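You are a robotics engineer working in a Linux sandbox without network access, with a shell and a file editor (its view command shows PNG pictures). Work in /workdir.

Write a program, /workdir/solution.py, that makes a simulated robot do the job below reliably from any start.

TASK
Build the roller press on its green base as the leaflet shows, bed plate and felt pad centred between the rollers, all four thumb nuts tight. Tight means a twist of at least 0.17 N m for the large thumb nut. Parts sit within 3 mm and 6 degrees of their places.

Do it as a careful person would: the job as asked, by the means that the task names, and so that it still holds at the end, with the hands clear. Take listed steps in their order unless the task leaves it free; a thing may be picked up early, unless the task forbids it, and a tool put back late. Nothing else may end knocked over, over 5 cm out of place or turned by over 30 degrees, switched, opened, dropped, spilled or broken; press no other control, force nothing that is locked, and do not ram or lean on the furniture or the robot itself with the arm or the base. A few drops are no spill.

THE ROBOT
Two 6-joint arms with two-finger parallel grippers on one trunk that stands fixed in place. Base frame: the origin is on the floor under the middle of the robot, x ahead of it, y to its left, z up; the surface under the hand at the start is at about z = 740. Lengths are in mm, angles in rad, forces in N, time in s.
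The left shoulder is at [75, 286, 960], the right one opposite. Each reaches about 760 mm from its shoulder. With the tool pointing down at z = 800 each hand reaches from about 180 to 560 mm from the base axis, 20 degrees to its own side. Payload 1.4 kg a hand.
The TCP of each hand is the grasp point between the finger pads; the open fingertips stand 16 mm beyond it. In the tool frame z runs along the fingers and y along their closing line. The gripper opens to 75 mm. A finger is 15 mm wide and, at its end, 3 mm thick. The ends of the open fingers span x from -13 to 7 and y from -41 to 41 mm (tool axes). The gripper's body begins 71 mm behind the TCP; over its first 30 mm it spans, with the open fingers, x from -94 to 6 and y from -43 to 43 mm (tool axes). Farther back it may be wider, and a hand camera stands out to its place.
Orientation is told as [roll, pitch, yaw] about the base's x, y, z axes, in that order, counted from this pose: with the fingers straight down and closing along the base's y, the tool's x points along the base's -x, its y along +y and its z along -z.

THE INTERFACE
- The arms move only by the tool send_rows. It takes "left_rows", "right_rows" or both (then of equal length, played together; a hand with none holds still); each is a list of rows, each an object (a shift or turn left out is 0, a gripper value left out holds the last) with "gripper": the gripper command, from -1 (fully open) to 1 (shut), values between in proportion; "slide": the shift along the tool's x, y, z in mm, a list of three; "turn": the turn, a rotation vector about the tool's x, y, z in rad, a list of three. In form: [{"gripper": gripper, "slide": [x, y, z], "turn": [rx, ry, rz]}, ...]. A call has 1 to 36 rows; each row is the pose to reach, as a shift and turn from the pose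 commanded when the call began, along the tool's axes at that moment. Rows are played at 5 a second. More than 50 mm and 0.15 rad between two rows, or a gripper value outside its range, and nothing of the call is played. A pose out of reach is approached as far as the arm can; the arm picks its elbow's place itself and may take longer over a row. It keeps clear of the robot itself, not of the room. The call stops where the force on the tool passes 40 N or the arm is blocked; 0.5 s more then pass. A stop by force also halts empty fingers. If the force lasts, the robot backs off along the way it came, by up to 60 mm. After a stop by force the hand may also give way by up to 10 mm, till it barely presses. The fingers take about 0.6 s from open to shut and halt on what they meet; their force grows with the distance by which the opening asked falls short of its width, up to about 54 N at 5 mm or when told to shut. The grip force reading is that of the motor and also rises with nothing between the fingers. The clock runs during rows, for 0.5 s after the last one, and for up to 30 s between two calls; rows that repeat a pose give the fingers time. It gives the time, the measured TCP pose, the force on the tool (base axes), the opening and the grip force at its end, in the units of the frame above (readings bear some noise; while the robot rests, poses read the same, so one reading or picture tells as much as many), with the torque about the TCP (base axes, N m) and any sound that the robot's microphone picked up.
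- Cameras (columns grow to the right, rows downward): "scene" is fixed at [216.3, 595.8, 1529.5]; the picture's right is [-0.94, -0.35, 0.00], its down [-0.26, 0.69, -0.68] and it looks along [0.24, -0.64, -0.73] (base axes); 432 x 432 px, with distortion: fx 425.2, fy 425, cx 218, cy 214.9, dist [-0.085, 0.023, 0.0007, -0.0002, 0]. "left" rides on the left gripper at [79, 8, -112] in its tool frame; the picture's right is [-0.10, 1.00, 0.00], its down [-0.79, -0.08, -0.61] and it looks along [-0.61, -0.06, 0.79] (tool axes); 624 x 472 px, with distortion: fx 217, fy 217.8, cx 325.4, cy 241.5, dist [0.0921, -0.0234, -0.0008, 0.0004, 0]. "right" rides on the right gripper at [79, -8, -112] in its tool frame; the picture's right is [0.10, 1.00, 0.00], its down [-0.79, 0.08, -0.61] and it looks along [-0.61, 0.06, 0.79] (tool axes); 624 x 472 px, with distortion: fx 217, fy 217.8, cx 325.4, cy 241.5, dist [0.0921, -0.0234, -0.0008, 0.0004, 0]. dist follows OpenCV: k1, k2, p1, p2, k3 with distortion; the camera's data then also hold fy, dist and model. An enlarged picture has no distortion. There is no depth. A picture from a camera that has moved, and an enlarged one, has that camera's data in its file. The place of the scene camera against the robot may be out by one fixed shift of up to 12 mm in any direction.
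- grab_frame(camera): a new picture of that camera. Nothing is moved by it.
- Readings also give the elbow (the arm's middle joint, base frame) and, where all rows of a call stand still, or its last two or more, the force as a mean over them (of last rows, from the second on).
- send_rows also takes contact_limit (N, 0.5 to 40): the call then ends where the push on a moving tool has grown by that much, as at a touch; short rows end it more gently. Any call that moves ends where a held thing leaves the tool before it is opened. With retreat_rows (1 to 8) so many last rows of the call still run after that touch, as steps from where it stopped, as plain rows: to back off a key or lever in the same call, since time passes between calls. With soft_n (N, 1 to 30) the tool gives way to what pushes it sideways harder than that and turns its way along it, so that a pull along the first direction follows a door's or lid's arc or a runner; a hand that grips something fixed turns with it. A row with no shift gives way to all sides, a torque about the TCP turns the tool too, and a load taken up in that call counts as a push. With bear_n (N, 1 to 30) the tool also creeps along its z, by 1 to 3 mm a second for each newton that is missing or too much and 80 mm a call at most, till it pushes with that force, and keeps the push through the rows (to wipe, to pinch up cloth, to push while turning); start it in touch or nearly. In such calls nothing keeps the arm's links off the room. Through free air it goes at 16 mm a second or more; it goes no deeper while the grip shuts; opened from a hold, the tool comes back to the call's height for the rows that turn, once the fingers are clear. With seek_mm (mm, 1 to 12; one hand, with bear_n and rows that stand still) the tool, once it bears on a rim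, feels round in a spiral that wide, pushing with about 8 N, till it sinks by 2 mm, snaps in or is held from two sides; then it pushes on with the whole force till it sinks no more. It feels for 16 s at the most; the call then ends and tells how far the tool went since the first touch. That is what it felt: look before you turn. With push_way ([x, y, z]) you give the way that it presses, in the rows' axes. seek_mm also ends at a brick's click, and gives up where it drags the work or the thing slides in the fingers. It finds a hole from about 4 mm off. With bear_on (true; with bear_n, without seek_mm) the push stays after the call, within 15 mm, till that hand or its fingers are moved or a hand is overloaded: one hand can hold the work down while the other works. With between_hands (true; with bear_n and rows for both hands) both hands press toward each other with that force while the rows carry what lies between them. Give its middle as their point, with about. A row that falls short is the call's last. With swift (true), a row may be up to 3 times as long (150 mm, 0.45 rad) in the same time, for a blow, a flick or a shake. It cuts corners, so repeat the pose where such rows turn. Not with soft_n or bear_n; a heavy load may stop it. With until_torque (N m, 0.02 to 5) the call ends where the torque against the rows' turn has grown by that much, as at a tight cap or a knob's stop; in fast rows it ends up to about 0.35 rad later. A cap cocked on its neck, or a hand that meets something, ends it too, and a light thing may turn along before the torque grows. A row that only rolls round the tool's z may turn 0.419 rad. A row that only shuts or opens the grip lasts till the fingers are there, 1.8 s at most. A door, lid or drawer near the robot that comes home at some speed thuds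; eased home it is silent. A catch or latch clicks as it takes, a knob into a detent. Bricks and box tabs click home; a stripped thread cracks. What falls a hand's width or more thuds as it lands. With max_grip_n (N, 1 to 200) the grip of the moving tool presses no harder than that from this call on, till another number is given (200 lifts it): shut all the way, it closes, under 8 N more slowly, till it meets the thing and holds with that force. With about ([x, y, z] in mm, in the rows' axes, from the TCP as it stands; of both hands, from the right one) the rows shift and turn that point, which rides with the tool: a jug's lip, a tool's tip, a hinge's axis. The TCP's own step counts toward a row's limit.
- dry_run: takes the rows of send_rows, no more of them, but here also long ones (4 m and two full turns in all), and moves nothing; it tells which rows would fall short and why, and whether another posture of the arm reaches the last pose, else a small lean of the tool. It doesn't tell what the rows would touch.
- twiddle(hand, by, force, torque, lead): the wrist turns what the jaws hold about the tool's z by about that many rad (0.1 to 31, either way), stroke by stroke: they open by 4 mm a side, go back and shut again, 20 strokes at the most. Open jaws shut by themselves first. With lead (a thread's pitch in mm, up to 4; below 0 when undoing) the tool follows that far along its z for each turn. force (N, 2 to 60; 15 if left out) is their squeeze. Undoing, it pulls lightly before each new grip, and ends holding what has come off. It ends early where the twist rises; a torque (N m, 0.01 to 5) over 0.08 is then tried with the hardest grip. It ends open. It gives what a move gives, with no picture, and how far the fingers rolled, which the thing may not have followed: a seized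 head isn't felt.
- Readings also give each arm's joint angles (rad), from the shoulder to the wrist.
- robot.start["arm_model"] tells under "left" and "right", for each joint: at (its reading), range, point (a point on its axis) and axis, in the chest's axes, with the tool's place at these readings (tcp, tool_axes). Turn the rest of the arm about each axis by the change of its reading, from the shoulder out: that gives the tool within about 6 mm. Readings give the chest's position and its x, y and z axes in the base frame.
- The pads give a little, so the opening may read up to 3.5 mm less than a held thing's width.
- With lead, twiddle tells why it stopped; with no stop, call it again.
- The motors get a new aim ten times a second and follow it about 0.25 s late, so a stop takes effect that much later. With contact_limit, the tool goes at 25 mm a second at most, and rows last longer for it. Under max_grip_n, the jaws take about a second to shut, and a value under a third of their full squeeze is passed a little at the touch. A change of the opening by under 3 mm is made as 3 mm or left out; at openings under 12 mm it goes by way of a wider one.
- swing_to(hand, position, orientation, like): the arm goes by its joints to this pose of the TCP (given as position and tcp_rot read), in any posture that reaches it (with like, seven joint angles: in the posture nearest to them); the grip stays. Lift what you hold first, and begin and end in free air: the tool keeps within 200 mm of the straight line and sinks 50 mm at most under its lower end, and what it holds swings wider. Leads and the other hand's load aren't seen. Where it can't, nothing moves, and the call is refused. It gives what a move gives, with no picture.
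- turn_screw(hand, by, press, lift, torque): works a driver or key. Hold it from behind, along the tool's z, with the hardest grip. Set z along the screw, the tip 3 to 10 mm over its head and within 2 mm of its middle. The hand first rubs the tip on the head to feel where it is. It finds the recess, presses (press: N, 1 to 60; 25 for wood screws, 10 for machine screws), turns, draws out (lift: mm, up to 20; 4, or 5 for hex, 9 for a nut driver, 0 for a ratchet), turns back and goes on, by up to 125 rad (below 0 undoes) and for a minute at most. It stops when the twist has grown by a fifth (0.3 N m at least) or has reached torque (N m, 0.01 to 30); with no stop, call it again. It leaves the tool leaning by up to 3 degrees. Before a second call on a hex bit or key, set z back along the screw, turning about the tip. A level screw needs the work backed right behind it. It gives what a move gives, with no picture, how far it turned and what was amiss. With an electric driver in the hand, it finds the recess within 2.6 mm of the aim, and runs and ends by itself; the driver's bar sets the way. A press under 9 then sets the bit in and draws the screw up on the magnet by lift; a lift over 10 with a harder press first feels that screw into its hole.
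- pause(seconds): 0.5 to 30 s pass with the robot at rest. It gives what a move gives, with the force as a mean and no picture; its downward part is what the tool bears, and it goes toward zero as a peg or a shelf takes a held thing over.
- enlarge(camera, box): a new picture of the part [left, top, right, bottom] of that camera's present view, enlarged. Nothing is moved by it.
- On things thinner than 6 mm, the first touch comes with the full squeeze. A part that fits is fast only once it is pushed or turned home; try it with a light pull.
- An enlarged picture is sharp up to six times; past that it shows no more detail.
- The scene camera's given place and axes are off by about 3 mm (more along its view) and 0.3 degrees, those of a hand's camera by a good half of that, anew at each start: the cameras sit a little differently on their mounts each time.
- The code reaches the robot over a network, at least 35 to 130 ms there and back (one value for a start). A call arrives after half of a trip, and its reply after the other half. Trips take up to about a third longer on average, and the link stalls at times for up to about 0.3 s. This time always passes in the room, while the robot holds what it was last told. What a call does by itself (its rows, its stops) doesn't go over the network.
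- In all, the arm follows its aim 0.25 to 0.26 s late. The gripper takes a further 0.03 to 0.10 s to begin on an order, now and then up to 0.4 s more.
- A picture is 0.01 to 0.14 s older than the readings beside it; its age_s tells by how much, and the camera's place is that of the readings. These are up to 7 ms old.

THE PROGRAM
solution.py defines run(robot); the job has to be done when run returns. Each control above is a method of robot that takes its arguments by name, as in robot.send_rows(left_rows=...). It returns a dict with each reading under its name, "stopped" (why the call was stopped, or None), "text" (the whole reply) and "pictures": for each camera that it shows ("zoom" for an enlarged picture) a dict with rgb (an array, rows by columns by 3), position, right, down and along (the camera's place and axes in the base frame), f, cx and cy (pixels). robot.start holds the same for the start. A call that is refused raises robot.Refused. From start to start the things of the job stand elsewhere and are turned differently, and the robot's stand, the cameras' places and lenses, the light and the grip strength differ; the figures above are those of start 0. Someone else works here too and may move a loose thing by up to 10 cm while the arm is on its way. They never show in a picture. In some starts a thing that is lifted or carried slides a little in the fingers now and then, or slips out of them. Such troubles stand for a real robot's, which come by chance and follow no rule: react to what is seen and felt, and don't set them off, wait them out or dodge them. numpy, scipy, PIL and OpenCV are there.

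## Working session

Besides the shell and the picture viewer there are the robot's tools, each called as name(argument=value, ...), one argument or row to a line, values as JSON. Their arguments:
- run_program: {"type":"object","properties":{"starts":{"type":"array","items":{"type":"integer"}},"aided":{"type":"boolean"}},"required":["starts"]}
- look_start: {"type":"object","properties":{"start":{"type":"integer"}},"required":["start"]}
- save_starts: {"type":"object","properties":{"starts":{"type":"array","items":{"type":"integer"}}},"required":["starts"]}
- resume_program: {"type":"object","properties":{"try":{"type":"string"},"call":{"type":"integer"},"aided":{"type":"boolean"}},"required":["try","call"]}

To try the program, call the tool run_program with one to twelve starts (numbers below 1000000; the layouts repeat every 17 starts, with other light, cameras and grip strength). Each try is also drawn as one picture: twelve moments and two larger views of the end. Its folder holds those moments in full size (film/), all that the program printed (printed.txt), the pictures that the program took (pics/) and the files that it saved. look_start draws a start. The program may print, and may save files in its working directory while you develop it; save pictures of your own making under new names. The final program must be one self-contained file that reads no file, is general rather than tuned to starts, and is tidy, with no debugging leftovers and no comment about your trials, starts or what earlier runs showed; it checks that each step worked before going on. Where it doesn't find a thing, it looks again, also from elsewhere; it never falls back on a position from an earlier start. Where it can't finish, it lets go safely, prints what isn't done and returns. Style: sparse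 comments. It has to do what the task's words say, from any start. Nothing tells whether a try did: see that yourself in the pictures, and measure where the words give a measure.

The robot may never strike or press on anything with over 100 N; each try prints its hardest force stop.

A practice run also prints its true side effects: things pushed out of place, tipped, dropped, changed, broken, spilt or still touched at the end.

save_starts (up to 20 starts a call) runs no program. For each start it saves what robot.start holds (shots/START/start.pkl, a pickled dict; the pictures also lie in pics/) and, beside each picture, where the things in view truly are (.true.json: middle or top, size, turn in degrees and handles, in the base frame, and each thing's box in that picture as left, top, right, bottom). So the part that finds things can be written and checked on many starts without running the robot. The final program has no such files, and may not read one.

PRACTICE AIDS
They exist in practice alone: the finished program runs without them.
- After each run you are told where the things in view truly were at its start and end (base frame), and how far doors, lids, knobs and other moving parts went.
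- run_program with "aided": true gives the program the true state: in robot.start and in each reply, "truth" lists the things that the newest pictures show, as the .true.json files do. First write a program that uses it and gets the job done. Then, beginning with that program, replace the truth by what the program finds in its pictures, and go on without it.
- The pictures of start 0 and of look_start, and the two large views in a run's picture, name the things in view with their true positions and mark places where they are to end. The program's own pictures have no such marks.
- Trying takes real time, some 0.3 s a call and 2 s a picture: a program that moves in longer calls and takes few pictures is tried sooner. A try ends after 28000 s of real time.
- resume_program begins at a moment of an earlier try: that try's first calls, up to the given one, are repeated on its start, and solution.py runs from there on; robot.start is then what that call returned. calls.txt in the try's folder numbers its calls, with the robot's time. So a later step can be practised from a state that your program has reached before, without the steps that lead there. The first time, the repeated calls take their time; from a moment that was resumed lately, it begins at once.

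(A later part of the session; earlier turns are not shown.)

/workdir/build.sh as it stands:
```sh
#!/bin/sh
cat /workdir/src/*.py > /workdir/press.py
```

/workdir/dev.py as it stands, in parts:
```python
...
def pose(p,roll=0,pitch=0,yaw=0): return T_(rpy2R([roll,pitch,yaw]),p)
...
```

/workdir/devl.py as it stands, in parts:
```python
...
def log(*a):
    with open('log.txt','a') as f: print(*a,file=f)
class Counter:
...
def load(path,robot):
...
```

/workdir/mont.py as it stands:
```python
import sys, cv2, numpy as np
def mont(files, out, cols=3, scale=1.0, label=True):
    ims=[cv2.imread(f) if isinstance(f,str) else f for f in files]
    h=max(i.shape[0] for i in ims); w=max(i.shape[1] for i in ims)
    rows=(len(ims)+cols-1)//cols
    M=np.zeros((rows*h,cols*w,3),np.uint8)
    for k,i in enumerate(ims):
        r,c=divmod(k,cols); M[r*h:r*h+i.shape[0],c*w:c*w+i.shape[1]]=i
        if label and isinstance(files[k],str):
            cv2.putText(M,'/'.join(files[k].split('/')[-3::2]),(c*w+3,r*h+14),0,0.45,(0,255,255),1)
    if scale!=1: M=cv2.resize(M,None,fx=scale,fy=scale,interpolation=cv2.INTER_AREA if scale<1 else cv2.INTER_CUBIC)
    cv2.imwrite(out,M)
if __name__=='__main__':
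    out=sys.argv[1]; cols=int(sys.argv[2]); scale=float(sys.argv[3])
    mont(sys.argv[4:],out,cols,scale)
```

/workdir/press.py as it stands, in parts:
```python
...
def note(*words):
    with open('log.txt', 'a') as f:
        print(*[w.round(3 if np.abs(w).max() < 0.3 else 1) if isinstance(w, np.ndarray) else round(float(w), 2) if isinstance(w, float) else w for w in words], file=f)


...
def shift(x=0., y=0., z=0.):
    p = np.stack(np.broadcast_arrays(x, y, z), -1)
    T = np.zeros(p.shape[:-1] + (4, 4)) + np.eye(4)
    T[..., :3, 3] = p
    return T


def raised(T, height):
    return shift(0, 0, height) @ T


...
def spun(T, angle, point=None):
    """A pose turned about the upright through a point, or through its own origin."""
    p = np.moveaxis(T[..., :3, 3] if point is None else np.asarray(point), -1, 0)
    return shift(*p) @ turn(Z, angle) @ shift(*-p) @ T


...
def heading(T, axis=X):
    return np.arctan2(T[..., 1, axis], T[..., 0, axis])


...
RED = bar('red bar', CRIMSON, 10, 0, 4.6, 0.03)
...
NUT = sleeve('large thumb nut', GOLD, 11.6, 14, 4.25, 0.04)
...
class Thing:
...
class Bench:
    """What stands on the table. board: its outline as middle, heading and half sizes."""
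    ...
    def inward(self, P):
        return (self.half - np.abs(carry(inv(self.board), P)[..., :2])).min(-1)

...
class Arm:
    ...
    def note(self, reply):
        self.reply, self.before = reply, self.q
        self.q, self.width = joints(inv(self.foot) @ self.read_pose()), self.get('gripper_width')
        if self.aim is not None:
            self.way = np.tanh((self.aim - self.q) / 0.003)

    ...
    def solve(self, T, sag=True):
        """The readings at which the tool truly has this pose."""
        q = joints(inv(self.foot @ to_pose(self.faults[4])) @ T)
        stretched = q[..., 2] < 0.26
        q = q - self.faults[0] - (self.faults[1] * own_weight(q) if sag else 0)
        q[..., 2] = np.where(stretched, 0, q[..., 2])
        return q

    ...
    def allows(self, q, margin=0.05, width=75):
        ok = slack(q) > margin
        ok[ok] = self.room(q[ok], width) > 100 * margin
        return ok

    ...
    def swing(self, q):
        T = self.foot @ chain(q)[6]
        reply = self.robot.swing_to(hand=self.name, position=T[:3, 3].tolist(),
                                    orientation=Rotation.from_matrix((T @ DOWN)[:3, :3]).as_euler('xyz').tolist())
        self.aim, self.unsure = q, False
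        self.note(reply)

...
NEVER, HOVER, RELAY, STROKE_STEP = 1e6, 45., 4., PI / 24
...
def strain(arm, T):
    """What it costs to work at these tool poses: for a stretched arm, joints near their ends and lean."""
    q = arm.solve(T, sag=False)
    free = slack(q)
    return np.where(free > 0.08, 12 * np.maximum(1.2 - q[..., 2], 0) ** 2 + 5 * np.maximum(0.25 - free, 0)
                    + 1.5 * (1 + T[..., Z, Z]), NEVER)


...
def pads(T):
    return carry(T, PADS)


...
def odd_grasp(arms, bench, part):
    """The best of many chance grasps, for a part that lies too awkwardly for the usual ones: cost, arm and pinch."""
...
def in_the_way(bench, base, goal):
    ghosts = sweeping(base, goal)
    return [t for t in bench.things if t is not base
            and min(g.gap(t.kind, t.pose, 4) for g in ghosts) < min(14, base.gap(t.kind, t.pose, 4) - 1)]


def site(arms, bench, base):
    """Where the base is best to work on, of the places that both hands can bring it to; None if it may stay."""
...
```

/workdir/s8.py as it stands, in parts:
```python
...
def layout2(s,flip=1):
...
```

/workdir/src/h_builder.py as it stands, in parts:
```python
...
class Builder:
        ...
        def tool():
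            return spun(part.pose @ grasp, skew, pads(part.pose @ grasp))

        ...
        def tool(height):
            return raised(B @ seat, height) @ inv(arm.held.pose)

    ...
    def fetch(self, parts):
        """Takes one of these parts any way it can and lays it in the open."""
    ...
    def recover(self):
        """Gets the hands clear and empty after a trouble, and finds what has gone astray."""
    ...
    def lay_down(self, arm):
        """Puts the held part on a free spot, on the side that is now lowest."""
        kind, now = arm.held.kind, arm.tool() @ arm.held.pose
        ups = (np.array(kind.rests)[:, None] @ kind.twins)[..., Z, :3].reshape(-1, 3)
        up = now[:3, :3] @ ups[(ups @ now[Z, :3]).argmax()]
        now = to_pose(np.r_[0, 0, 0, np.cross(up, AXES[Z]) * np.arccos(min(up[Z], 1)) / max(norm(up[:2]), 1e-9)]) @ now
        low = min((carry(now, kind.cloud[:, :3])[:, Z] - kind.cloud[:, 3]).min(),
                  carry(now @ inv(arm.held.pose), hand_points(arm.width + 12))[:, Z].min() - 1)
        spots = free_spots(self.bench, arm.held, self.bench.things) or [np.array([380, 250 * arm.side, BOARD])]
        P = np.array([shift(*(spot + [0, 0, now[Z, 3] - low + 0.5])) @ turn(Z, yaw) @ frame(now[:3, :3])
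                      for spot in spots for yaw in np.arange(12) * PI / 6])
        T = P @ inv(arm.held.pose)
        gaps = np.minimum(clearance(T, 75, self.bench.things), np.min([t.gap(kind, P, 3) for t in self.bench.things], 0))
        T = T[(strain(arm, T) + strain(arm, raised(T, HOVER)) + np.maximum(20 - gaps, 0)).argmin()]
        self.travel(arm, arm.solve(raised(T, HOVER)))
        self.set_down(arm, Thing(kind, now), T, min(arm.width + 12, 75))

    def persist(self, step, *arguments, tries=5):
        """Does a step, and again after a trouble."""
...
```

```bash
cd /workdir; cat src/g_finding.py; cat src/b_kinematics.py
```

```text
# ---------------------------------------------------------------- finding things

LIKELY, SURE = 0.4, 0.6


def grid(z, step):
    """Points all over the part of the table that the arms can reach."""
    x, y = np.meshgrid(np.arange(170, 760, step), np.arange(-560, 700, step), indexing='ij')
    return np.stack([x, y, np.full(x.shape, z)], -1).astype(float)


def box_corners(middle, half):
    return np.asarray(middle) + np.array(list(itertools.product((1, -1), repeat=3))) * half


def spot_base(look):
    """Finds the base by its green; look gives a view that holds some points."""
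    P = grid(BOARD + 20, 5)
    rgb = look(None).colours(P) + 8
    green = np.log(rgb[..., 1] / rgb[..., 0])
    green = np.nan_to_num(np.clip(green - np.nanpercentile(green, 75) - 0.15, 0, 0.3))
    middle = P.reshape(-1, 3)[cv2.GaussianBlur(green, (0, 0), 9).argmax()]
    view = look(box_corners(middle + [0, 0, 30], [150, 150, 60]))
    poses = shift(middle[X], middle[Y], BOARD) @ turn(Z, np.arange(30) * PI / 30)
    fits = [Fit([view], BASE.shape, T, [30, 30, 15, .05, .05, .2]) for T in search(view, BASE.shape, poses, 50, keep=5)]
    fit = max(fits, key=lambda f: f.score, default=None)
    if fit and fit.score > 0.5:
        show(view, BASE, fit, (), 'spot')
        return shift(*fit.pose[:2, 3], BOARD) @ turn(Z, heading(fit.pose))


def wood_colour(views, base):
    ring = carry(base, [(x, y, 0) for x in range(-130, 131, 6) for y in range(-82, 83, 6) if abs(x) > 115 or abs(y) > 68])
    return np.nanmedian(np.hstack([v.colours(ring[None], [(BASE.shape, base, 2)]) for v in views])[0], 0)


def wood_votes(view, base):
    """For each point of the table: how much this view says that the board is there, and how much it says at all."""
    P = grid(BOARD, 3)
    wooden = likeness(view.tints(view.colours(P, [(BASE.shape, base, 3)])), np.array(WOOD))
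    weight = np.isfinite(wooden) * ((view.eye[Z] - BOARD) * 300 / ((P - view.eye) ** 2).sum(-1)) ** 3
    return np.array([np.nan_to_num(wooden) * weight, weight])


def board_outline(votes):
    lead = cv2.resize(votes[0] / (votes[1] + 1e-9), None, fx=3, fy=3)
    mask = cv2.morphologyEx((cv2.GaussianBlur(lead, (0, 0), 3) > 0.45).astype(np.uint8), cv2.MORPH_OPEN, np.ones((25, 25)))
    largest = max(cv2.findContours(mask, cv2.RETR_EXTERNAL, cv2.CHAIN_APPROX_SIMPLE)[0], key=cv2.contourArea)
    a, b, c, _ = cv2.boxPoints(cv2.minAreaRect(largest))[:, ::-1] + grid(0, 3)[0, 0, :2] - 1
    return shift(*(a + c) / 2, BOARD) @ turn(Z, np.arctan2(*(b - a)[::-1])), np.array([norm(b - a), norm(c - b)]) / 2


def blobs(view, bench):
    """Patches that are neither board nor table nor a known thing, as their points and tints."""
    P = grid(BOARD + 3, 3)
    tints = view.tints(view.colours(P, [(t.kind.shape, t.pose, 5) for t in bench.things]))
    inward, seen = bench.inward(P), np.isfinite(tints[..., 2])
    on, off = (norm(tints[..., :2] - back, axis=2) / width for back, width in (((0, 0), 0.12), ((-.19, -.26), 0.075)))
    light = np.clip(np.nan_to_num(tints[..., 2], nan=-0.2) * 50 + 200, 0, 255).astype(np.uint8)
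    contrast = np.abs(light - cv2.medianBlur(light, 21).astype(float)) / 14
    odd = np.where(inward > 0, np.maximum(on, contrast * (inward > 8)), np.maximum(off, contrast * (inward < -8))) > 1
    odd &= seen & (inward > -70) & (norm(P[..., :2] - view.eye[:2], axis=2) < 0.8 * (view.eye[Z] - BOARD))
    odd &= bench.inward(P + [36, 0, 0]) > np.where(P[..., X] < bench.board[X, 3] - bench.half.min(), 0, -NEVER)
    count, labels = cv2.connectedComponents((cv2.GaussianBlur(odd.astype(np.float32), (0, 0), 1.5) > 0.55).astype(np.uint8))
    found = sorted((labels == k for k in range(1, count)), key=lambda m: -m.sum())
    return [(P[m], tints[m]) for m in found if m.sum() >= 6]


def lying_ways(kind, spot, bench):
    """Poses in which a part may lie at a spot: flat, or leaning on the board's edge."""
    inward, flat, leaning = bench.inward(spot), [], []
    uphill = unit(np.array([bench.inward(spot + e) - bench.inward(spot - e) for e in AXES]))
    for rest in kind.rests:
        alike = np.sum((rest @ kind.twins)[:, Z, :3] @ rest[Z, :3] > 0.999)
        radius = norm(carry(rest, kind.corners)[:, :2], axis=1).max()
        count = int(2 * PI / alike * radius / 5.5) + 1
        turned = turn(Z, np.arange(count) * 2 * PI / alike / count) @ rest
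        levels = [BOARD + 6 * (kind in PROPPED)] * int(inward > -25) + [TABLE] * int(inward < 25)
        flat += [shift(*spot[:2], z) @ T for z in levels for T in turned]
        for lean in (0.15, 0.3, 0.45) if abs(inward) < radius + 15 and rest[Z, 3] < 20 else ():
            for T in to_pose(np.r_[0, 0, 0, lean * np.cross(uphill, AXES[Z])]) @ turned:
                P = carry(T, kind.corners)
                if 7 < np.ptp(P @ uphill) * np.sin(lean) < 26:
                    leaning.append(shift(*spot[:2], TABLE - P[:, Z].min()) @ T)
    return flat, leaning


def judge(view, kind, T, others):
    """How well edges on all sides and colour bear out a pose, from 0 to 1, and the edges found less those missed."""
    _, uv, n, w = view.edges(kind.shape, T, others)
    tints = view.tints(view.colours(carry(T, kind.core)[None], others)[0])
    seen = np.isfinite(tints[:, 0])
    if seen.mean() < 0.6 or len(uv) < 12:
        return 0., 0.
    offset, clear = view.match(uv, n, 1.2)
    hit = np.minimum(1, 2 * clear) * (np.abs(offset) < 1.2)
    r = np.linalg.svd(uv - uv.mean(0), full_matrices=False)[0] * np.sqrt(len(uv))
    J = np.c_[n, n[:, :1] * r, n[:, 1:] * r]
    found, possible = (J.T @ (J * k[:, None]) / w.sum() + 0.01 * np.eye(6) for k in (w * hit, w))
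    weakest = np.linalg.eigvals(np.linalg.solve(possible, found)).real.min()
    colour = min(1, likeness(tints[seen], kind.colour).mean() / 0.35)
    return (0.7 * w @ hit / w.sum() + 0.3 * weakest) * colour, w @ (hit - 0.4) * colour


def settle(view, thing, others, reach=0.):
    """Fits a thing that lies flat, or one that leans, from a rough pose."""
    kind, T, up = thing.kind, thing.pose, np.abs(thing.pose[Z, :3])
    height = 8 if kind in PROPPED else 1 if thing.flat else 6
    doubt = np.r_[20 - (20 - height) * up, 0.015 + 0.2 * np.maximum(up, 0.7 * (not thing.flat))]
    turned = spun(T, np.linspace(-6, 6, 9) / max(kind.radius, 30))
    starts = [T] + (search(view, kind.shape, turned, reach, others, 3) if reach else [])
    return max((Fit([view], kind.shape, U, doubt, others, (5, 3, 2, 1.5, 1.2), T) for U in starts), key=lambda f: f.score)


def recognise(view, kind, spot, reach, bench, others):
    """The best fit of a part near a spot: its rating, the weight of its edges and the thing."""
    view = view.coarser(kind.detail * norm(spot - view.eye) / view.f)
    suits, found = likeness(view.tints(cv2.blur(view.rgb.astype(np.float32), (3, 3))), kind.colour), []
    for flat, poses in zip((True, False), lying_ways(kind, spot, bench)):
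        fits = [settle(view, Thing(kind, T, flat), others) for T in search(view, kind.shape, poses, reach, others, 6, kind.core, suits)]
        for fit in sorted(fits, key=lambda f: -f.score)[:2]:
            T = settle(view, Thing(kind, fit.pose, flat), others, 4).pose
            sides = [(*judge(view, kind, U, others), U) for U in [T, T @ turn(X, PI)][:1 + (kind in (BLACK, BRASS))]]
            rating, weight, T = max(sides, key=lambda s: s[1] + 2 * s[2][Z, Z])
            aloft, ends = -bench.sunk(kind, T), carry(T, 0.9 * kind.corners)
            propped = flat and kind in PROPPED
            unlikely = not flat or abs(T[Z, X]) > 0.9 and kind is not SPACER or abs(T[Z, Z]) < 0.5 and kind is NUT
            rating -= 0.05 * (unlikely + max(-3 - aloft, aloft - 3 - 10 * propped, 0))
            if not (view.inside(view.project(ends)) & view.free(ends)).all():
                rating = min(rating, LIKELY + 0.08)
            found.append((rating, weight / kind.detail, Thing(kind, T, flat)))
    return max(found, key=lambda f: f[0], default=(0., 0., None))


def scan(wide, look, bench, wanted, hints, blind=None):
    """Adds to the bench the wanted parts that a view shows, and to the hints those that are in doubt.
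    look gives a close view of some points; blind is a place to try even if nothing stands out there."""
    tried, earlier = [], list(hints)
    while wanted:
        kinds = [k for k in KINDS if k in wanted]
        spots = [(P.mean(0), 2 * norm(P - P.mean(0), axis=1).max() + 8, tints) for P, tints in blobs(wide, bench)]
        spots = [(p, size, [k for k in kinds if k.half.max() < size < 4 * k.half.max() + 100
                            and likeness(tints, k.colour).sum() * 9 > 0.1 * np.sort(2 * k.half)[::2].prod()])
                 for p, size, tints in spots] + [(blind, 300, kinds)] * (blind is not None)
        for spot, size, kinds in spots:
            if kinds and all(norm(spot - p) > 8 for p in tried):
                tried.append(spot)
                spot = spot + (wide.eye - spot) * 12 / (wide.eye - spot)[Z]
                reaches = [np.clip(size / 2 - k.half.max(), 8, 45) + 14 for k in kinds]
                view = look(box_corners(spot, [max(k.radius + r for k, r in zip(kinds, reaches))] * 2 + [10]))
                found = [recognise(view, k, spot, r, bench, blockers(view, bench.things)) for k, r in zip(kinds, reaches)]
                rating, _, thing = max(found, key=lambda f: (f[0] > LIKELY) * f[1] + f[0])
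                note('    blob', spot[:2].round(), round(size), [k.name[:7] for k in kinds], '%.2f' % rating, thing and thing.kind.name)
                if rating > LIKELY:
                    rating += 0.1 * sum(t.kind is thing.kind and norm((t.pose - thing.pose)[:3, 3]) < 5 for _, t in earlier)
                if rating >= SURE:
                    thing.rating = rating
                    bench.things.append(thing)
                    wanted.remove(thing.kind)
                    break
                if rating > LIKELY:
                    hints.append((rating, thing))
        else:
            break


def blockers(view, things):
    return [(t.kind.shape, t.pose, 0.5) for t in things
            if view.inside(view.project(t.pose[:3, 3]), -1.5 * t.kind.radius * view.f / norm(t.pose[:3, 3] - view.eye))]


# ---------------------------------------------------------------- kinematics
# Joints: azimuth, shoulder, elbow, wrist pitch, wrist yaw, roll. Both arms are alike in these terms.

JOINT_AXES = (Z, Y, Y, Y, X, Z)
LINKS = shift(*np.array([[20, 0, 0], [0, 0, 264], [-60, 0, 245], [0, 0, 74], [0, 0, 0], [44, 0, 166.35]]).T)
LOW = np.array([-2.3, -1.53, 0.36, -1.53, -1.53, -2.05])
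HIGH = np.array([2.3, 2.05, 3.05, 1.53, 1.53, 2.05])
DOWN = np.diag([-1., 1, -1, 1])


def chain(q):
    """The frames of the six joints and of the tool, from the foot of the arm."""
    T, frames = np.eye(4), []
    for i, axis in enumerate(JOINT_AXES):
        T = T @ turn(axis, q[..., i])
        frames.append(T)
        T = T @ LINKS[i]
    return frames + [T]


def joints(T):
    """The joint angles for a tool pose; a pose out of reach gives an elbow below its range."""
    wrist = T[..., :3, 3] - T[..., :3, :3] @ LINKS[5, :3, 3]
    azimuth = np.arctan2(wrist[..., Y], wrist[..., X])
    M = turn(Z, -azimuth) @ T
    pitch = np.arctan2(M[..., 0, 2], M[..., 2, 2]) % (2 * PI)
    r = np.hypot(wrist[..., X], wrist[..., Y]) - LINKS[0, X, 3] - LINKS[3, Z, 3] * np.sin(pitch)
    z = wrist[..., Z] - LINKS[3, Z, 3] * np.cos(pitch)
    upper, fore, bend = LINKS[1, Z, 3], norm(LINKS[2, :3, 3]), np.arctan2(-LINKS[2, X, 3], LINKS[2, Z, 3])
    e = np.arccos(np.clip((r * r + z * z - upper ** 2 - fore ** 2) / (2 * upper * fore), -1, 1))
    shoulder = np.arctan2(r, z) - np.arctan2(fore * np.sin(e), upper + fore * np.cos(e))
    return np.stack([azimuth, shoulder, e + bend, pitch - shoulder - e - bend,
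                     -np.arcsin(np.clip(M[..., 1, 2], -1, 1)), np.arctan2(M[..., 1, 0], M[..., 1, 1])], -1)


def jacobian(frames, point=None):
    """Motion of a point of the tool and turn of the tool (rows) for each joint (columns)."""
    point = frames[6][..., :3, 3] if point is None else point
    axes = [F[..., :3, k] for F, k in zip(frames, JOINT_AXES)]
    return np.stack([np.concatenate([np.cross(a, point - F[..., :3, 3]), a], -1) for a, F in zip(axes, frames)], -1)


def own_weight(q):
    """The torques (N m) that the arm's weight puts on its joints."""
    F = chain(q)
    at = [f[..., :3, 3] for f in F]
    masses = ((2, (at[1] + at[2]) / 2, 1.2), (3, (at[2] + at[3]) / 2, 1.0), (4, at[4], 0.45), (5, at[5], 0.4),
              (6, carry(F[6], [-35, 0, -90]), 0.7))
    return sum(-9.81e-3 * kg * jacobian(F, c)[..., Z, :] * (np.arange(6) < n) for n, c, kg in masses)


def slack(q):
    return np.minimum(q - LOW, HIGH - q).min(-1)
```

```bash
cd /workdir; ./build.sh; ./rs 039_start8 s13; cat solution.py; python s8.py 12
```

```text
CHECKPOINT s13 call 659
import sys; sys.path.insert(0,'/workdir')
from devl import *
@guarded
def run(robot):
    robot=Counter(robot); b=load('/workdir/runs/039_start8/s13.ck',robot)
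    b.build(); log('DONE',b.arms[0].reply['clock'])
12 black [322. 289. 747.] 1.3 l w32 s0.0 36° e2.30 1.3s
12 red b [665.  67. 754.] 18007.3 l w14 s0.0 46° e0.71 3.5s
12 white [ 570. -265.  761.] 0.9 r w15 s0.0 21° e1.24 0.1s
```

```bash
cd /workdir; cat off.py; cat > s9.py <<'E'
from s8 import *
for s in range(17):
    arms,bench=layout2(s)
    B=bench.things[0].pose if bench.things[0].kind is BASE else [t for t in bench.things if t.kind is BASE][0].pose
    for t in bench.things:
        p=t.pose[:3,3]; d=[norm(p[:2]-a.foot[:2,3]) for a in arms]; a=arms[int(np.argmin(d))]
        if min(d)>520 and t.kind is not BASE and t.kind.name!='stand':
            rad=np.arctan2(*(p[:2]-a.foot[:2,3])[::-1])
            print(s,t.kind.name[:9],p.round(),'dist %.0f'%min(d),'axis vs radial %.0f'%((np.degrees(heading(t.pose)-rad)+90)%180-90),'tilt %.0f'%np.degrees(np.arccos(t.pose[2,2])),'inward %.0f'%bench.inward(p),'base',B[:2,3].round())
E
python s9.py
```

```text
from devl import *
import json,glob
def layout(s):
    seen={}
    for f in sorted(glob.glob(f'/workdir/shots/{s}/pics/*.true.json')):
        for t in json.load(open(f))['things']: seen[(t['name'],tuple(round(c) for c in t['centre']))]=t
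    th=[]
    for t in seen.values():
        if t['name'] not in KN: continue
        T=tpose(t)@shift(0,0,-59*('base' in t['name']))
        if t['tilt']>60: T=T@(turn(X,PI/2) if 'spacer' not in t['name'] else turn(Y,PI/2))
        if 'roller' in t['name']: T=T@turn(Z,PI/2)
        if 'nut' not in t['name']: th.append(Thing(KN[t['name']],T))
    p=[t for t in th if t.kind is PLATE][0].pose[:3,3]; x0,y0=p[0]-65,p[1]+265
    for y in (87,29,-29,-87): th.append(Thing(NUT,shift(x0-150,y0+y,756)))
    class R: start=pickle.load(open(f'/workdir/shots/{s}/start.pkl','rb'))
    arms=[Arm(R,h) for h in ('left','right')]
    return arms,Bench(th,shift(x0-45,y0+10,749),np.array([167,425.]))
def desc(moves):
    o=[]
    for arm,s0,i0,s1,i1 in moves:
        f=lambda s,i:'%.0f°/%.2f'%(np.degrees(np.arccos(-s.tools[i][2,2])),arm.solve(s.tools[i])[2])
        o.append('%s w%.0f %s>%s%s'%(arm.name[0],s0.widths[i0],f(s0,i0),f(s1,i1),' d%d'%s1.drop if s1.drop else ''))
    return '; '.join(o)
0 drive rol [570. 176. 773.] dist 525 axis vs radial 14 tilt 0 inward 107 base [555. -10.]
0 press bed [ 620. -275.  761.] dist 560 axis vs radial 87 tilt 0 inward 57 base [555. -10.]
0 white spa [ 681. -317.  752.] dist 621 axis vs radial 10 tilt 0 inward -4 base [555. -10.]
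1 red bar [ 556. -104.  754.] dist 533 axis vs radial -15 tilt 0 inward 71 base [505.  40.]
2 press bed [ 620. -225.  761.] dist 565 axis vs radial 82 tilt 0 inward 57 base [555.  40.]
2 white spa [ 693. -292.  752.] dist 633 axis vs radial 35 tilt 0 inward -16 base [555.  40.]
3 press bed [ 570. -125.  761.] dist 539 axis vs radial 71 tilt 0 inward 57 base [516. 145.]
4 white spa [ 599. -169.  752.] dist 555 axis vs radial 31 tilt 0 inward -22 base [466.  87.]
5 white spa [ 586. -202.  752.] dist 535 axis vs radial 2 tilt 0 inward -9 base [455.  90.]
6 red bar [590.  -6. 745.] dist 606 axis vs radial 82 tilt 0 inward -13 base [455. 140.]
7 press bed [570. -75. 761.] dist 557 axis vs radial 66 tilt 0 inward 57 base [505. 190.]
8 red bar [ 585. -124.  745.] dist 554 axis vs radial 71 tilt 0 inward -8 base [455.  40.]
9 red bar [568.  59. 754.] dist 562 axis vs radial 48 tilt 0 inward 9 base [455. 140.]
10 red bar [600.  24. 754.] dist 606 axis vs radial -80 tilt 0 inward 27 base [505.  90.]
10 press bed [ 570. -175.  761.] dist 525 axis vs radial 76 tilt 0 inward 57 base [505.  90.]
12 red bar [665.  67. 754.] dist 648 axis vs radial 6 tilt 0 inward 12 base [555.  90.]
12 press bed [ 620. -175.  761.] dist 574 axis vs radial 77 tilt 0 inward 57 base [555.  90.]
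13 red bar [647. -38. 745.] dist 643 axis vs radial 60 tilt 0 inward -20 base [492. 133.]
13 press bed [ 570. -125.  761.] dist 539 axis vs radial 71 tilt 0 inward 57 base [492. 133.]
13 white spa [ 637. -171.  752.] dist 591 axis vs radial -84 tilt 0 inward -10 base [492. 133.]
14 red bar [698. -46. 745.] dist 687 axis vs radial 65 tilt 0 inward -21 base [555. 140.]
14 press bed [ 620. -125.  761.] dist 587 axis vs radial 73 tilt 0 inward 57 base [555. 140.]
14 plain ste [570. 419. 773.] dist 524 axis vs radial -13 tilt 0 inward 107 base [555. 140.]
14 white spa [ 681. -136.  752.] dist 642 axis vs radial -34 tilt 0 inward -4 base [555. 140.]
15 red bar [630.  55. 751.] dist 621 axis vs radial -82 tilt 20 inward -3 base [508. 107.]
15 press bed [ 570. -175.  761.] dist 525 axis vs radial 76 tilt 0 inward 57 base [508. 107.]
16 press bed [ 620. -225.  761.] dist 565 axis vs radial 82 tilt 0 inward 57 base [555.  40.]
```

```bash
cd /workdir; cat s7.py; cat > s9.py <<'E'
from s8 import *
for s in map(int,sys.argv[1:]):
    arms,bench=layout2(s)
    base=[t for t in bench.things if t.kind is BASE][0]
    goal=site(arms,bench,base)
    if goal is not None:
        for t in in_the_way(bench,base,goal): bench.things.remove(t)
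        base.pose=goal
    B=base.pose
    far=[t for t in bench.things if t.kind is RED and t.pose[0,3]>560]
    for t in far:
      for built in (0,1):
        th=[u for u in bench.things if u is t or u is base or not built]+[Thing(k,B@seat) for k,seat in STEPS[:12]]*built
        b=Bench(th,bench.board,bench.half); t0=time.time()
        c,arm,p=odd_grasp(arms,b,t)
        print(s,built,t.kind.name[:5],t.pose[:3,3].round(),B[:2,3].round(),'%.1f'%c,arm and '%s w%d s%.1f %.0f° e%.2f'%(arm.name[0],p[1],p[3],np.degrees(np.arccos(-(t.pose@p[0])[2,2])),arm.solve(spun(t.pose@p[0],p[3],pads(t.pose@p[0])))[2]),'%.1fs'%(time.time()-t0),flush=True)
E
python s9.py 6 8 10 12 13 14 15
```

```text
from off import *
for s in range(17):
    arms,bench=layout(s); base=[t for t in bench.things if t.kind is BASE][0]; t0=time.time()
    g=site(arms,bench,base); B=base.pose
    if g is None: print(s,B[:2,3],None); continue
    G=[wall_grip(a,bench,base,g) for a in arms]
    print(s,B[:2,3],g[:2,3],['%.0f° y%.0f e%.2f'%(np.degrees(np.arccos(-x[2,2])),abs(carry(x,[0,0,12.])[1]),a.solve(B@x)[2]) for a,x in zip(arms,G)],[t.kind.name[-3:] for t in in_the_way(bench,base,g)],'%.1fs'%(time.time()-t0))
6 0 red b [590.  -6. 745.] [395.  80.] 6.2 l w14 s0.4 45° e1.08 0.7s
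6 1 red b [590.  -6. 745.] [395.  80.] 5.6 l w14 s0.2 47° e1.06 0.7s
8 0 red b [ 585. -124.  745.] [405.  55.] 5.2 r w72 s0.0 26° e1.08 0.8s
8 1 red b [ 585. -124.  745.] [405.  55.] 5.4 r w72 s0.0 30° e1.23 0.7s
10 0 red b [600.  24. 754.] [445. 120.] 5.0 r w14 s-0.4 44° e1.10 0.8s
10 1 red b [600.  24. 754.] [445. 120.] 4.3 r w14 s0.0 51° e0.92 0.7s
12 0 red b [665.  67. 754.] [435.  90.] 3.6 l w14 s0.0 48° e0.84 0.8s
12 1 red b [665.  67. 754.] [435.  90.] 4.7 l w14 s-0.2 46° e0.98 0.8s
13 0 red b [647. -38. 745.] [442. 118.] 10.6 r w72 s0.0 43° e0.70 0.8s
13 1 red b [647. -38. 745.] [442. 118.] 8.0 r w72 s0.0 48° e0.86 0.7s
14 0 red b [698. -46. 745.] [415.  80.] 1000000.0 None 0.7s
14 1 red b [698. -46. 745.] [415.  80.] 18007.2 r w72 s0.0 50° e0.68 0.7s
15 0 red b [630.  55. 751.] [448. 122.] 1000000.0 None 1.5s
15 1 red b [630.  55. 751.] [448. 122.] 18005.3 r w14 s-0.4 54° e0.87 1.9s
```

resume_program(
  try="039_start8",
  call=659,
  aided=true,
)

```text
start 8: the program ran to its end; ended at 1227 s after 20 calls; force stops 0; side effects: rp bar1 is still touched; picture: runs/040_start8/film.png
truly, at the start (base frame, mm): green press base middle [455.0, 40.0, 808.0], turned -90.0 degrees; black saddle middle [230.0, 185.0, 761.0], turned 47.0 degrees; brass saddle middle [269.0, 322.0, 759.0], turned 58.0 degrees; red bar middle [295.0, -140.0, 754.0], turned -90.0 degrees; black saddle middle [434.0, 428.0, 765.0], turned 69.0 degrees; brass saddle middle [347.0, 330.0, 759.0], turned -90.0 degrees; red bar middle [585.0, -124.0, 745.0], turned 90.0 degrees; drive roller middle [470.0, 226.0, 773.0], turned -90.0 degrees; press bed plate middle [520.0, -225.0, 761.0], turned -90.0 degrees; hard felt pad middle [428.0, -200.0, 759.0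], turned -90.0 degrees; plain steel roller middle [470.0, 319.0, 773.0], turned -90.0 degrees; white spacer middle [431.0, -328.0, 761.0], turned -172.0 degrees; white spacer middle [397.0, -341.0, 761.0], turned -10.0 degrees; white spacer middle [376.0, -258.0, 761.0], turned -87.0 degrees; white spacer middle [345.0, -239.0, 761.0], turned -45.0 degrees; large thumb nut middle [305.0, 127.0, 756.0], turned -90.0 degrees
truly, at the end (base frame, mm): green press base middle [399.0, 23.0, 808.0], turned -90.0 degrees; black saddle middle [356.0, 23.0, 779.0], turned -90.0 degrees; red bar middle [441.0, 24.0, 848.0], turned -89.0 degrees; black saddle middle [441.0, 24.0, 779.0], turned -89.0 degrees; brass saddle middle [440.0, 22.0, 829.0], turned -89.0 degrees; red bar middle [584.0, -122.0, 919.0], turned 90.0 degrees; drive roller middle [398.0, 24.0, 789.0], turned -89.0 degrees; press bed plate middle [399.0, 21.0, 808.0], turned -89.0 degrees; hard felt pad middle [399.0, 23.0, 814.0], turned -91.0 degrees; plain steel roller middle [470.0, 319.0, 773.0], turned -90.0 degrees; white spacer middle [357.0, -3.0, 807.0], turned 131.0 degrees; white spacer middle [356.0, 48.0, 807.0], turned -106.0 degrees; white spacer middle [440.0, -3.0, 807.0], turned -110.0 degrees; white spacer middle [441.0, 49.0, 807.0], turned -27.0 degrees; large thumb nut middle [304.0, 127.0, 756.0], turned -90.0 degrees; large thumb nut middle [291.0, 76.0, 756.0], turned -117.0 degrees
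```

```bash
cd /workdir; ./lq '040*' 7 200; cat runs/040_start8/printed.txt | tail; tail -25 runs/040_start8/calls.txt | cut -c1-200
```

```text
== /workdir/runs/040_start8
STEP deliver red bar 1202.8
 plan 1000000.0 [591.1 -145 744.3] 
 fetch 6.05 right (np.float64(72.0), 75, 0) 30.75 1.25
   refit 0.93 0.84 [-1.7 -0.4 0.6] [0.01 0.008 -0.013]
      align [-3.2 0 -4.2 10.8 3.7 -6.6] 8.1 [-3 27 3 -3 10 9] [0 5 -7 3 -0 0]
      align [-0.2 -0.7 -0.1 6 -12.2 1.7] 0.9 [-1 21 -1 1 10 -0] [0 4 -1 -3 -0 0]
      align [0.1 -2.2 -1.4 1.3 3.2 -2.8] 1.6 [-6 22 8 -6 -11 -1] [0 4 -2 -2 -1 0]
      align [-0.3 -2.1 -0.4 -17.8 -1.5 -6.2] 1.2 [-5 -1 1 13 -9 0] [-1 4 -2 -2 0 0]
   gripped 71.0 50.2 [-0.1 1.5 -0.4] [-0.018 0.005 0.005]
   held 0.85 [-0.2 -0.2 0.8] [0.041 0.006 0.001] 71.0
 TROUBLE no free way for the right arm
STEP deliver red bar 1212.3
 TROUBLE no free way for the right arm
STEP deliver red bar 1220.6
 TROUBLE no free way for the right arm
STEP deliver red bar 1222.9
 TROUBLE no free way for the right arm
STEP deliver red bar 1225.1
 TROUBLE no free way for the right arm
lf)
    ~~~~~~~~^^^^^^^^^^^^^^^^^^
  File "/workdir/press.py", line 2034, in persist
    self.recover()
    ~~~~~~~~~~~~^^
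  File "/workdir/press.py", line 2003, in recover
    self.lay_down(arm)
    ~~~~~~~~~~~~~^^^^^
  File "/workdir/press.py", line 2025, in lay_down
    self.travel(arm, arm.solve(raised(T, HOVER)))
    ~~~~~~~~~~~^^^^^^^^^^^^^^^^^^^^^^^^^^^^^^^^^^
  File "/workdir/press.py", line 1493, in travel
    self.drive(arm, goal, grip, **options)
    ~~~~~~~~~~^^^^^^^^^^^^^^^^^^^^^^^^^^^^
  File "/workdir/press.py", line 1499, in drive
    reason = arm.glide(arm.route(goal.clip(LOW + 0.04, HIGH - 0.04), self.bench, grip), grip=grip, **options)
  File "/workdir/press.py", line 923, in route
    raise Trouble(f'no free way for the {self.name} arm')
press.Trouble: no free way for the right arm

655 1193.0 s send_rows
656 1194.4 s send_rows
657 1196.4 s send_rows
658 1196.5 s grab_frame
659 1196.7 s enlarge
660 1202.9 s send_rows
661 1203.0 s enlarge
662 1205.0 s send_rows
663 1206.1 s send_rows
664 1207.7 s send_rows
665 1209.1 s send_rows
666 1210.5 s send_rows
667 1212.3 s send_rows
668 1212.6 s enlarge
669 1214.2 s send_rows
670 1217.0 s send_rows
671 1217.9 s swing_to
672 1219.8 s send_rows
673 1220.6 s swing_to
674 1222.0 s send_rows
675 1222.9 s swing_to
676 1224.2 s send_rows
677 1225.1 s swing_to
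678 1226.5 s send_rows
679 1227.4 s swing_to
```

View /workdir/runs/040_start8/film.png

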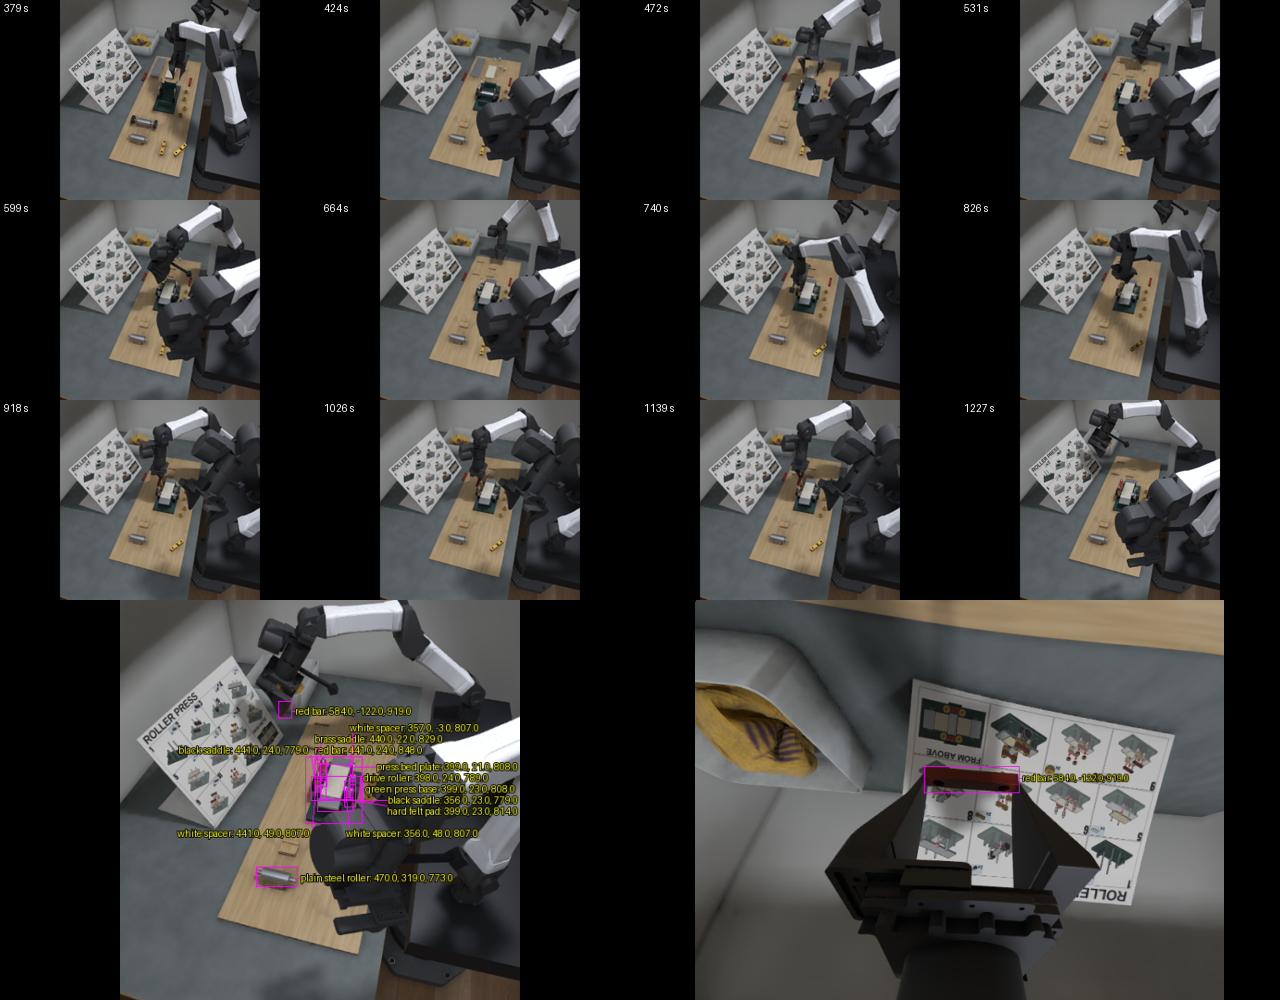

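```bash
cd /workdir; python - <<'E'
import re
p='src/h_builder.py'; s=open(p).read()
s=s.replace("""        T = T[(strain(arm, T) + strain(arm, raised(T, HOVER)) + np.maximum(20 - gaps, 0)).argmin()]
""","""        cost = sum(strain(arm, U) + NEVER * ~arm.allows(arm.solve(U), 0.1) for U in (T, raised(T, HOVER)))
        T = T[(cost + np.maximum(20 - gaps, 0)).argmin()]
""")
open(p,'w').write(s)
E
./build.sh
cat > solution.py <<'E'
import sys; sys.path.insert(0,'/workdir')
from devl import *
@guarded
def run(robot):
    robot=Counter(robot); b=load('/workdir/runs/039_start8/s13.ck',robot)
    r=robot.pause(seconds=.5)
    for a in b.arms:
        a.note(r); a.aim=a.q; log(a.name,a.tool()[:3,3],a.width); a.swing(a.q)
    b.recover()
    red=list(b.built.values())[-1]
    for x in (26,-26):
        b.persist(b.deliver,NUT,shift(x,red[1,3],107)); b.persist(b.tighten,list(b.built)[-1])
    b.fetch([t for t in b.bench.things if t.kind is RED and t not in b.built])
    log('DONE',b.arms[0].reply['clock'])
E
```

```text
(no output)
```

resume_program(
  try="039_start8",
  call=659,
  aided=true,
)

```text
start 8: the program ran to its end; ended at 1597 s after 207 calls; force stops 0; side effects: none; picture: runs/041_start8/film.png
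truly, at the start (base frame, mm): green press base middle [455.0, 40.0, 808.0], turned -90.0 degrees; black saddle middle [230.0, 185.0, 761.0], turned 47.0 degrees; brass saddle middle [269.0, 322.0, 759.0], turned 58.0 degrees; red bar middle [295.0, -140.0, 754.0], turned -90.0 degrees; black saddle middle [434.0, 428.0, 765.0], turned 69.0 degrees; brass saddle middle [347.0, 330.0, 759.0], turned -90.0 degrees; red bar middle [585.0, -124.0, 745.0], turned 90.0 degrees; drive roller middle [470.0, 226.0, 773.0], turned -90.0 degrees; press bed plate middle [520.0, -225.0, 761.0], turned -90.0 degrees; hard felt pad middle [428.0, -200.0, 759.0], turned -90.0 degrees; plain steel roller middle [470.0, 319.0, 773.0], turned -90.0 degrees; white spacer middle [431.0, -328.0, 761.0], turned -172.0 degrees; white spacer middle [397.0, -341.0, 761.0], turned -10.0 degrees; white spacer middle [376.0, -258.0, 761.0], turned -87.0 degrees; white spacer middle [345.0, -239.0, 761.0], turned -45.0 degrees; large thumb nut middle [305.0, 127.0, 756.0], turned -90.0 degrees
truly, at the end (base frame, mm): green press base middle [399.0, 23.0, 808.0], turned -90.0 degrees; black saddle middle [356.0, 23.0, 779.0], turned -90.0 degrees; brass saddle middle [288.0, 305.0, 759.0], turned 54.0 degrees; red bar middle [441.0, 23.0, 844.0], turned -90.0 degrees; black saddle middle [441.0, 24.0, 779.0], turned -89.0 degrees; brass saddle middle [441.0, 23.0, 829.0], turned -90.0 degrees; red bar middle [585.0, -125.0, 745.0], turned 91.0 degrees; drive roller middle [398.0, 24.0, 789.0], turned -90.0 degrees; press bed plate middle [399.0, 21.0, 808.0], turned -89.0 degrees; hard felt pad middle [399.0, 23.0, 814.0], turned -91.0 degrees; plain steel roller middle [470.0, 319.0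, 773.0], turned -90.0 degrees; white spacer middle [357.0, -3.0, 807.0], turned 131.0 degrees; white spacer middle [356.0, 48.0, 807.0], turned -106.0 degrees; white spacer middle [441.0, -3.0, 807.0], turned -110.0 degrees; white spacer middle [441.0, 49.0, 807.0], turned -27.0 degrees; large thumb nut middle [305.0, 127.0, 756.0], turned -90.0 degrees
```

```bash
cd /workdir; ./lq '041*' 5 200
```

```text
== /workdir/runs/041_start8
left [248.674 360.519 1100.545] 74.7
right [450.157 -18.978 892.701] 28.5
STEP deliver large thumb nut 1203.8
 plan 1.21 [315 -0.7 756.2] l w23/47 20°/1.96>20°/1.27 d7
   refit 0.77 0.69 [-0.5 -1.5 -0] [-0.001 0 -0.001]
   gripped 22.3 49.8 [1.8 -0.6 1.1] [-0.001 -0.001 -0.011]
   held 0.81 [0.063 0.222 -0.012] [-0.001 0.002 0] 22.3
   held 0.59 [-0 0.3 -0] [-0.001 -0.002 0] 22.3
   base 0.72 [-0.2 -0.4 -0] [0.001 -0.002 0.002]
   entered 1.43 -7.41 [-2 1.3]
   seated 3.57 [-1 0.7] [-1 -20 24 -30 -26 -4]
   base 0.77 [0.1 0.1 -0.4] [0.003 -0.002 0.002]
   measure 0.82 72.69 [-0.2 0.3 0.3] [0.009 -0.003 -0]
STEP tighten 1245.0
   base 0.69 [2.5 5.2 -0.1] [-0.001 -0.005 0.002]
 strokes left 3.01 8
    stroke 3.01 22.6 [-6 -7.9 4.7] [0.01, -0.21, 0.04] None
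    stroke 6.02 22.6 [-3.2 -9 -3] [0.2, 0.15, 0.01] None
    stroke 9.03 22.9 [-3.5 -9.2 -3] [0.11, -0.11, 0.03] None
    stroke 12.04 22.9 [-3.9 -9 -2.3] [0.11, -0.15, 0.06] None
    stroke 15.05 22.6 [-4 -8.6 -2.3] [-0.01, -0.33, 0.02] None
    stroke 18.06 22.6 [-3.8 -9 -3.4] [0.19, 0.06, 0.07] None
    stroke 21.07 22.9 [-3.1 -9.4 -3.9] [0.11, -0.1, 0.03] None
    stroke 24.09 22.9 [-4 -8.6 -4.6] [0.12, -0.08, 0.03] None
    stroke 27.1 22.6 [-3.3 -8.8 -4.1] [-0.02, -0.38, 0.04] None
    stroke 30.11 22.6 [-4 -9.1 -4.6] [0.07, -0.19, 0.04] None
    stroke 33.12 22.9 [-3.6 -9.6 -4.2] [-0.1, -0.38, 0.03] None
  STOPPED stopped in row 3 (left hand): the torque grew by the amount asked; the commanded pose is now the measured one False False
    stroke 33.38 22.3 [6.4 -3.9 -4.6] [-0.36, -0.16, -0.06] e grew by the amount asked; th
    pull 40 [-0.03, -0.32, 0.23] [-10 20 -40 9 32 94]
    pull 200 [0.0, -0.33, 0.33] [-10 22 -38 3 31 96]
STEP deliver large thumb nut 1385.3
 plan 1.27 [303.6 64.4 755.9] r w23/47 10°/1.58>10°/1.21 d7
   refit 0.69 0.61 [-3.4 2.7 -0] [-0.001 -0 0.001]
  STOPPED a pose was out of reach ['right hand out of reach, approached as far as the arm can'] .196, 0.771, 0.0, 1.573, 0.749, 1.682, -1.648]
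right_elbow: [135.1, -110.1, 1149.2]
right hand out of reach, approached as far as the arm can: row 1 (row 1: the arm would meet the robot's body; short by 6.0 mm and 0.0 rad)
right joints allow a turn about the tool's z of: [0.0, -0.349]
chest position: [0.1, -0.1, 960.0]
chest axes: [[1.0, 0.0, 0.0], [0.0, 1.0, 0.0], [0.0, 0.0, 1.0]]
stops so far: 1
   gripped 22.3 49.9 [-0.4 -1 -0.1] [0.005 -0.026 0]
   held 0.65 [-1.7 0.1 -0.1] [-0 -0.029 -0] 22.3
   held 0.87 [-0.3 -0.1 -1] [0 0.032 0] 22.3
   base 0.65 [-2 -5.2 0.5] [0.001 -0.002 -0.004]
   entered 2.18 -11.47 [0.7 0.4]
   seated -1.82 [0.2 0.8] [-5 -29 9 -11 -24 17]
   base 0.8 [-0.1 0.4 -0.1] [0.002 -0.003 -0]
   measure 0.73 89.63 [0.4 0 -0.4] [0.004 -0.006 0]
STEP tighten 1437.4
   base 0.79 [-0.2 0.6 -0.4] [0.001 -0.001 -0]
 strokes right 3.53 8
    stroke 3.53 22.9 [-3.5 -0.4 -1.9] [0.1, -0.29, 0.05] None
    stroke 7.07 22.9 [0.5 1.1 0.7] [0.06, -0.27, 0.03] None
    stroke 10.6 22.6 [0.9 2 -0.7] [-0.02, -0.03, 0.02] None
    stroke 14.14 22.9 [0.3 0.5 -0.7] [-0.1, 0.04, 0.04] None
    stroke 17.67 22.9 [-0.1 0.6 -1.4] [-0.12, 0.1, 0.07] None
    stroke 21.21 22.6 [0.8 1.5 -2] [0.05, -0.15, 0.09] None
    stroke 24.74 22.6 [0.7 1.3 -2] [0.11, -0.32, 0.04] None
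    stroke 28.27 22.9 [1.1 1.3 -1.6] [-0.12, 0.11, 0.08] None
    stroke 31.81 22.9 [1 1 -2.8] [-0.12, 0.08, 0.09] None
    stroke 35.34 22.6 [1.7 1.9 -2.9] [0.01, -0.21, 0.07] None
  STOPPED stopped in row 12 (right hand): the torque grew by the amount asked; the commanded pose is now the measured one False False
    stroke 38.09 22.6 [0.5 2 -3.7] [-0.08, 0.03, -0.24] e grew by the amount asked; th
    pull 40 [0.07, 0.06, 0.3] [-4 19 -8 -21 12 103]
    pull 200 [0.22, -0.17, 0.53] [-5 15 -9 -21 22 130]
 fetch 5.81 right (np.float64(72.0), 75, 0) 28.26 1.16
   refit 0.82 0.73 [-1.7 -0.8 -1.3] [0.003 -0 -0]
   gripped 0.0 34.9 [-27.5 6.2 -8.3] [0.007 -0.042 -0.079]
Traceback (most recent call last):
  File "/workdir/devl.py", line 150, in run
    try: f(robot)
  File "solution.py", line 13, in run
    b.fetch([t for t in b.bench.things if t.kind is RED and t not in b.built])
    ~~~~~~~^^^^^^^^^^^^^^^^^^^^^^^^^^^^^^^^^^^^^^^^^^^^^^^^^^^^^^^^^^^^^^^^^^^
  File "/workdir/press.py", line 1889, in fetch
    self.pick(arm, part, *pinch)
    ~~~~~~~~~^^^^^^^^^^^^^^^^^^^
  File "/workdir/press.py", line 1682, in pick
    raise Trouble(f'the fingers missed the {kind.name}')
press.Trouble: the fingers missed the red bar
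```

```bash
cd /workdir; tail -32 runs/041_start8/log.txt | cut -c1-220; ls runs/041_start8/dbg | wc -l; grep -n "sound\|crack\|click" -r runs/041_start8/*.txt | head; grep -n "def lifted" -A8 src/*.py
```

```text
         step [   0.   -98.1  189.9 -129.     0.    39.1]
      align [ -2.    8.    2.6  23.6 -55.4 -33.5] 7.8 [  1. -64.  80. -21.  10.  58.] [  0. -11.  14. -26.  17.   5.]
         step [  0.  -11.8   0.   47.    0.   32.1]
      align [ -6.2  15.9 -13.8  37.4 -50.3 -34.6] 19.6 [ -0. -40.  65.   9.  -0.  52.] [  0. -11.  14. -27.  17.   5.]
         step [  0.  -39.1 126.  -61.5   9.6  41.4]
      align [ -3.4   9.5  -0.1  29.6 -55.4 -32.9] 10.9 [ -0. -65.  77. -19.  24.  60.] [  0. -11.  20. -33.  17.   5.]
         step [ 0.  -6.9  0.  49.4  8.  42.4]
      align [ -5.1  17.4 -14.8  42.3 -54.7 -29.4] 18.2 [  0. -50.  62.  13.  20.  62.] [  0. -11.  20. -32.  19.   5.]
         step [  0.  -41.1 131.9 -62.4   0.   39.8]
      align [ -2.6   9.3   0.4  32.6 -57.2 -30.8] 9.3 [ -0. -59.  71. -16.   1.  60.] [  0. -16.  25. -35.  19.   5.]
      align [-11.4 -13.6  -9.6  -6.4  32.8 -65.6] 12.1 [-10. -40.  65. -12.  -4.  60.] [ -5. -16.  30. -34.  24.   5.]
         step [-12.8   0.   22.8  31.9  22.6  50.1]
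      align [ -7.2  -1.7  -6.4  25.7  10.6 -43.6] 6.6 [-8. -2. 42. 15. 13. 63.] [ -6. -16.  30. -32.  22.   5.]
         step [ 0.   0.  19.3  5.4  7.5 51. ]
      align [ -8.7  -2.7  -5.5  29.3  10.7 -38.7] 6.6 [ -2. -11.  68.  11.  16.  61.] [ -6. -16.  30. -34.  22.  11.]
         step [ 0.   0.  12.8 21.   8.9 48.1]
      align [ -7.1  -1.4  -6.1  41.1  -0.6 -33.3] 6.4 [-2.  0. 49. 10. 15. 60.] [ -6. -22.  30. -36.  22.  11.]
   gripped 0.0 34.9 [-27.5   6.2  -8.3] [ 0.007 -0.042 -0.079]
Traceback (most recent call last):
  File "/workdir/devl.py", line 150, in run
    try: f(robot)
         ~^^^^^^^
  File "solution.py", line 13, in run
    b.fetch([t for t in b.bench.things if t.kind is RED and t not in b.built])
    ~~~~~~~^^^^^^^^^^^^^^^^^^^^^^^^^^^^^^^^^^^^^^^^^^^^^^^^^^^^^^^^^^^^^^^^^^^
  File "/workdir/press.py", line 1889, in fetch
    self.pick(arm, part, *pinch)
    ~~~~~~~~~^^^^^^^^^^^^^^^^^^^
  File "/workdir/press.py", line 1682, in pick
    raise Trouble(f'the fingers missed the {kind.name}')
press.Trouble: the fingers missed the red bar

30
src/a_geometry.py:61:def lifted(T, height):
src/a_geometry.py-62-    """Tool poses raised within the plane of the finger pads."""
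src/a_geometry.py-63-    y = T[..., :3, Y]
src/a_geometry.py-64-    return shift(*np.moveaxis(np.multiply.outer(height, unit(AXES[Z] - y * y[..., 2:])), -1, 0)) @ T
src/a_geometry.py-65-
src/a_geometry.py-66-
src/a_geometry.py-67-def spun(T, angle, point=None):
src/a_geometry.py-68-    """A pose turned about the upright through a point, or through its own origin."""
src/a_geometry.py-69-    p = np.moveaxis(T[..., :3, 3] if point is None else np.asarray(point), -1, 0)
```

```bash
cd /workdir; python mont.py tmp/m.jpg 3 0.7 runs/041_start8/dbg/00[4-7].jpg runs/041_start8/dbg/01[0-1].jpg
```

```text
(no output)
```

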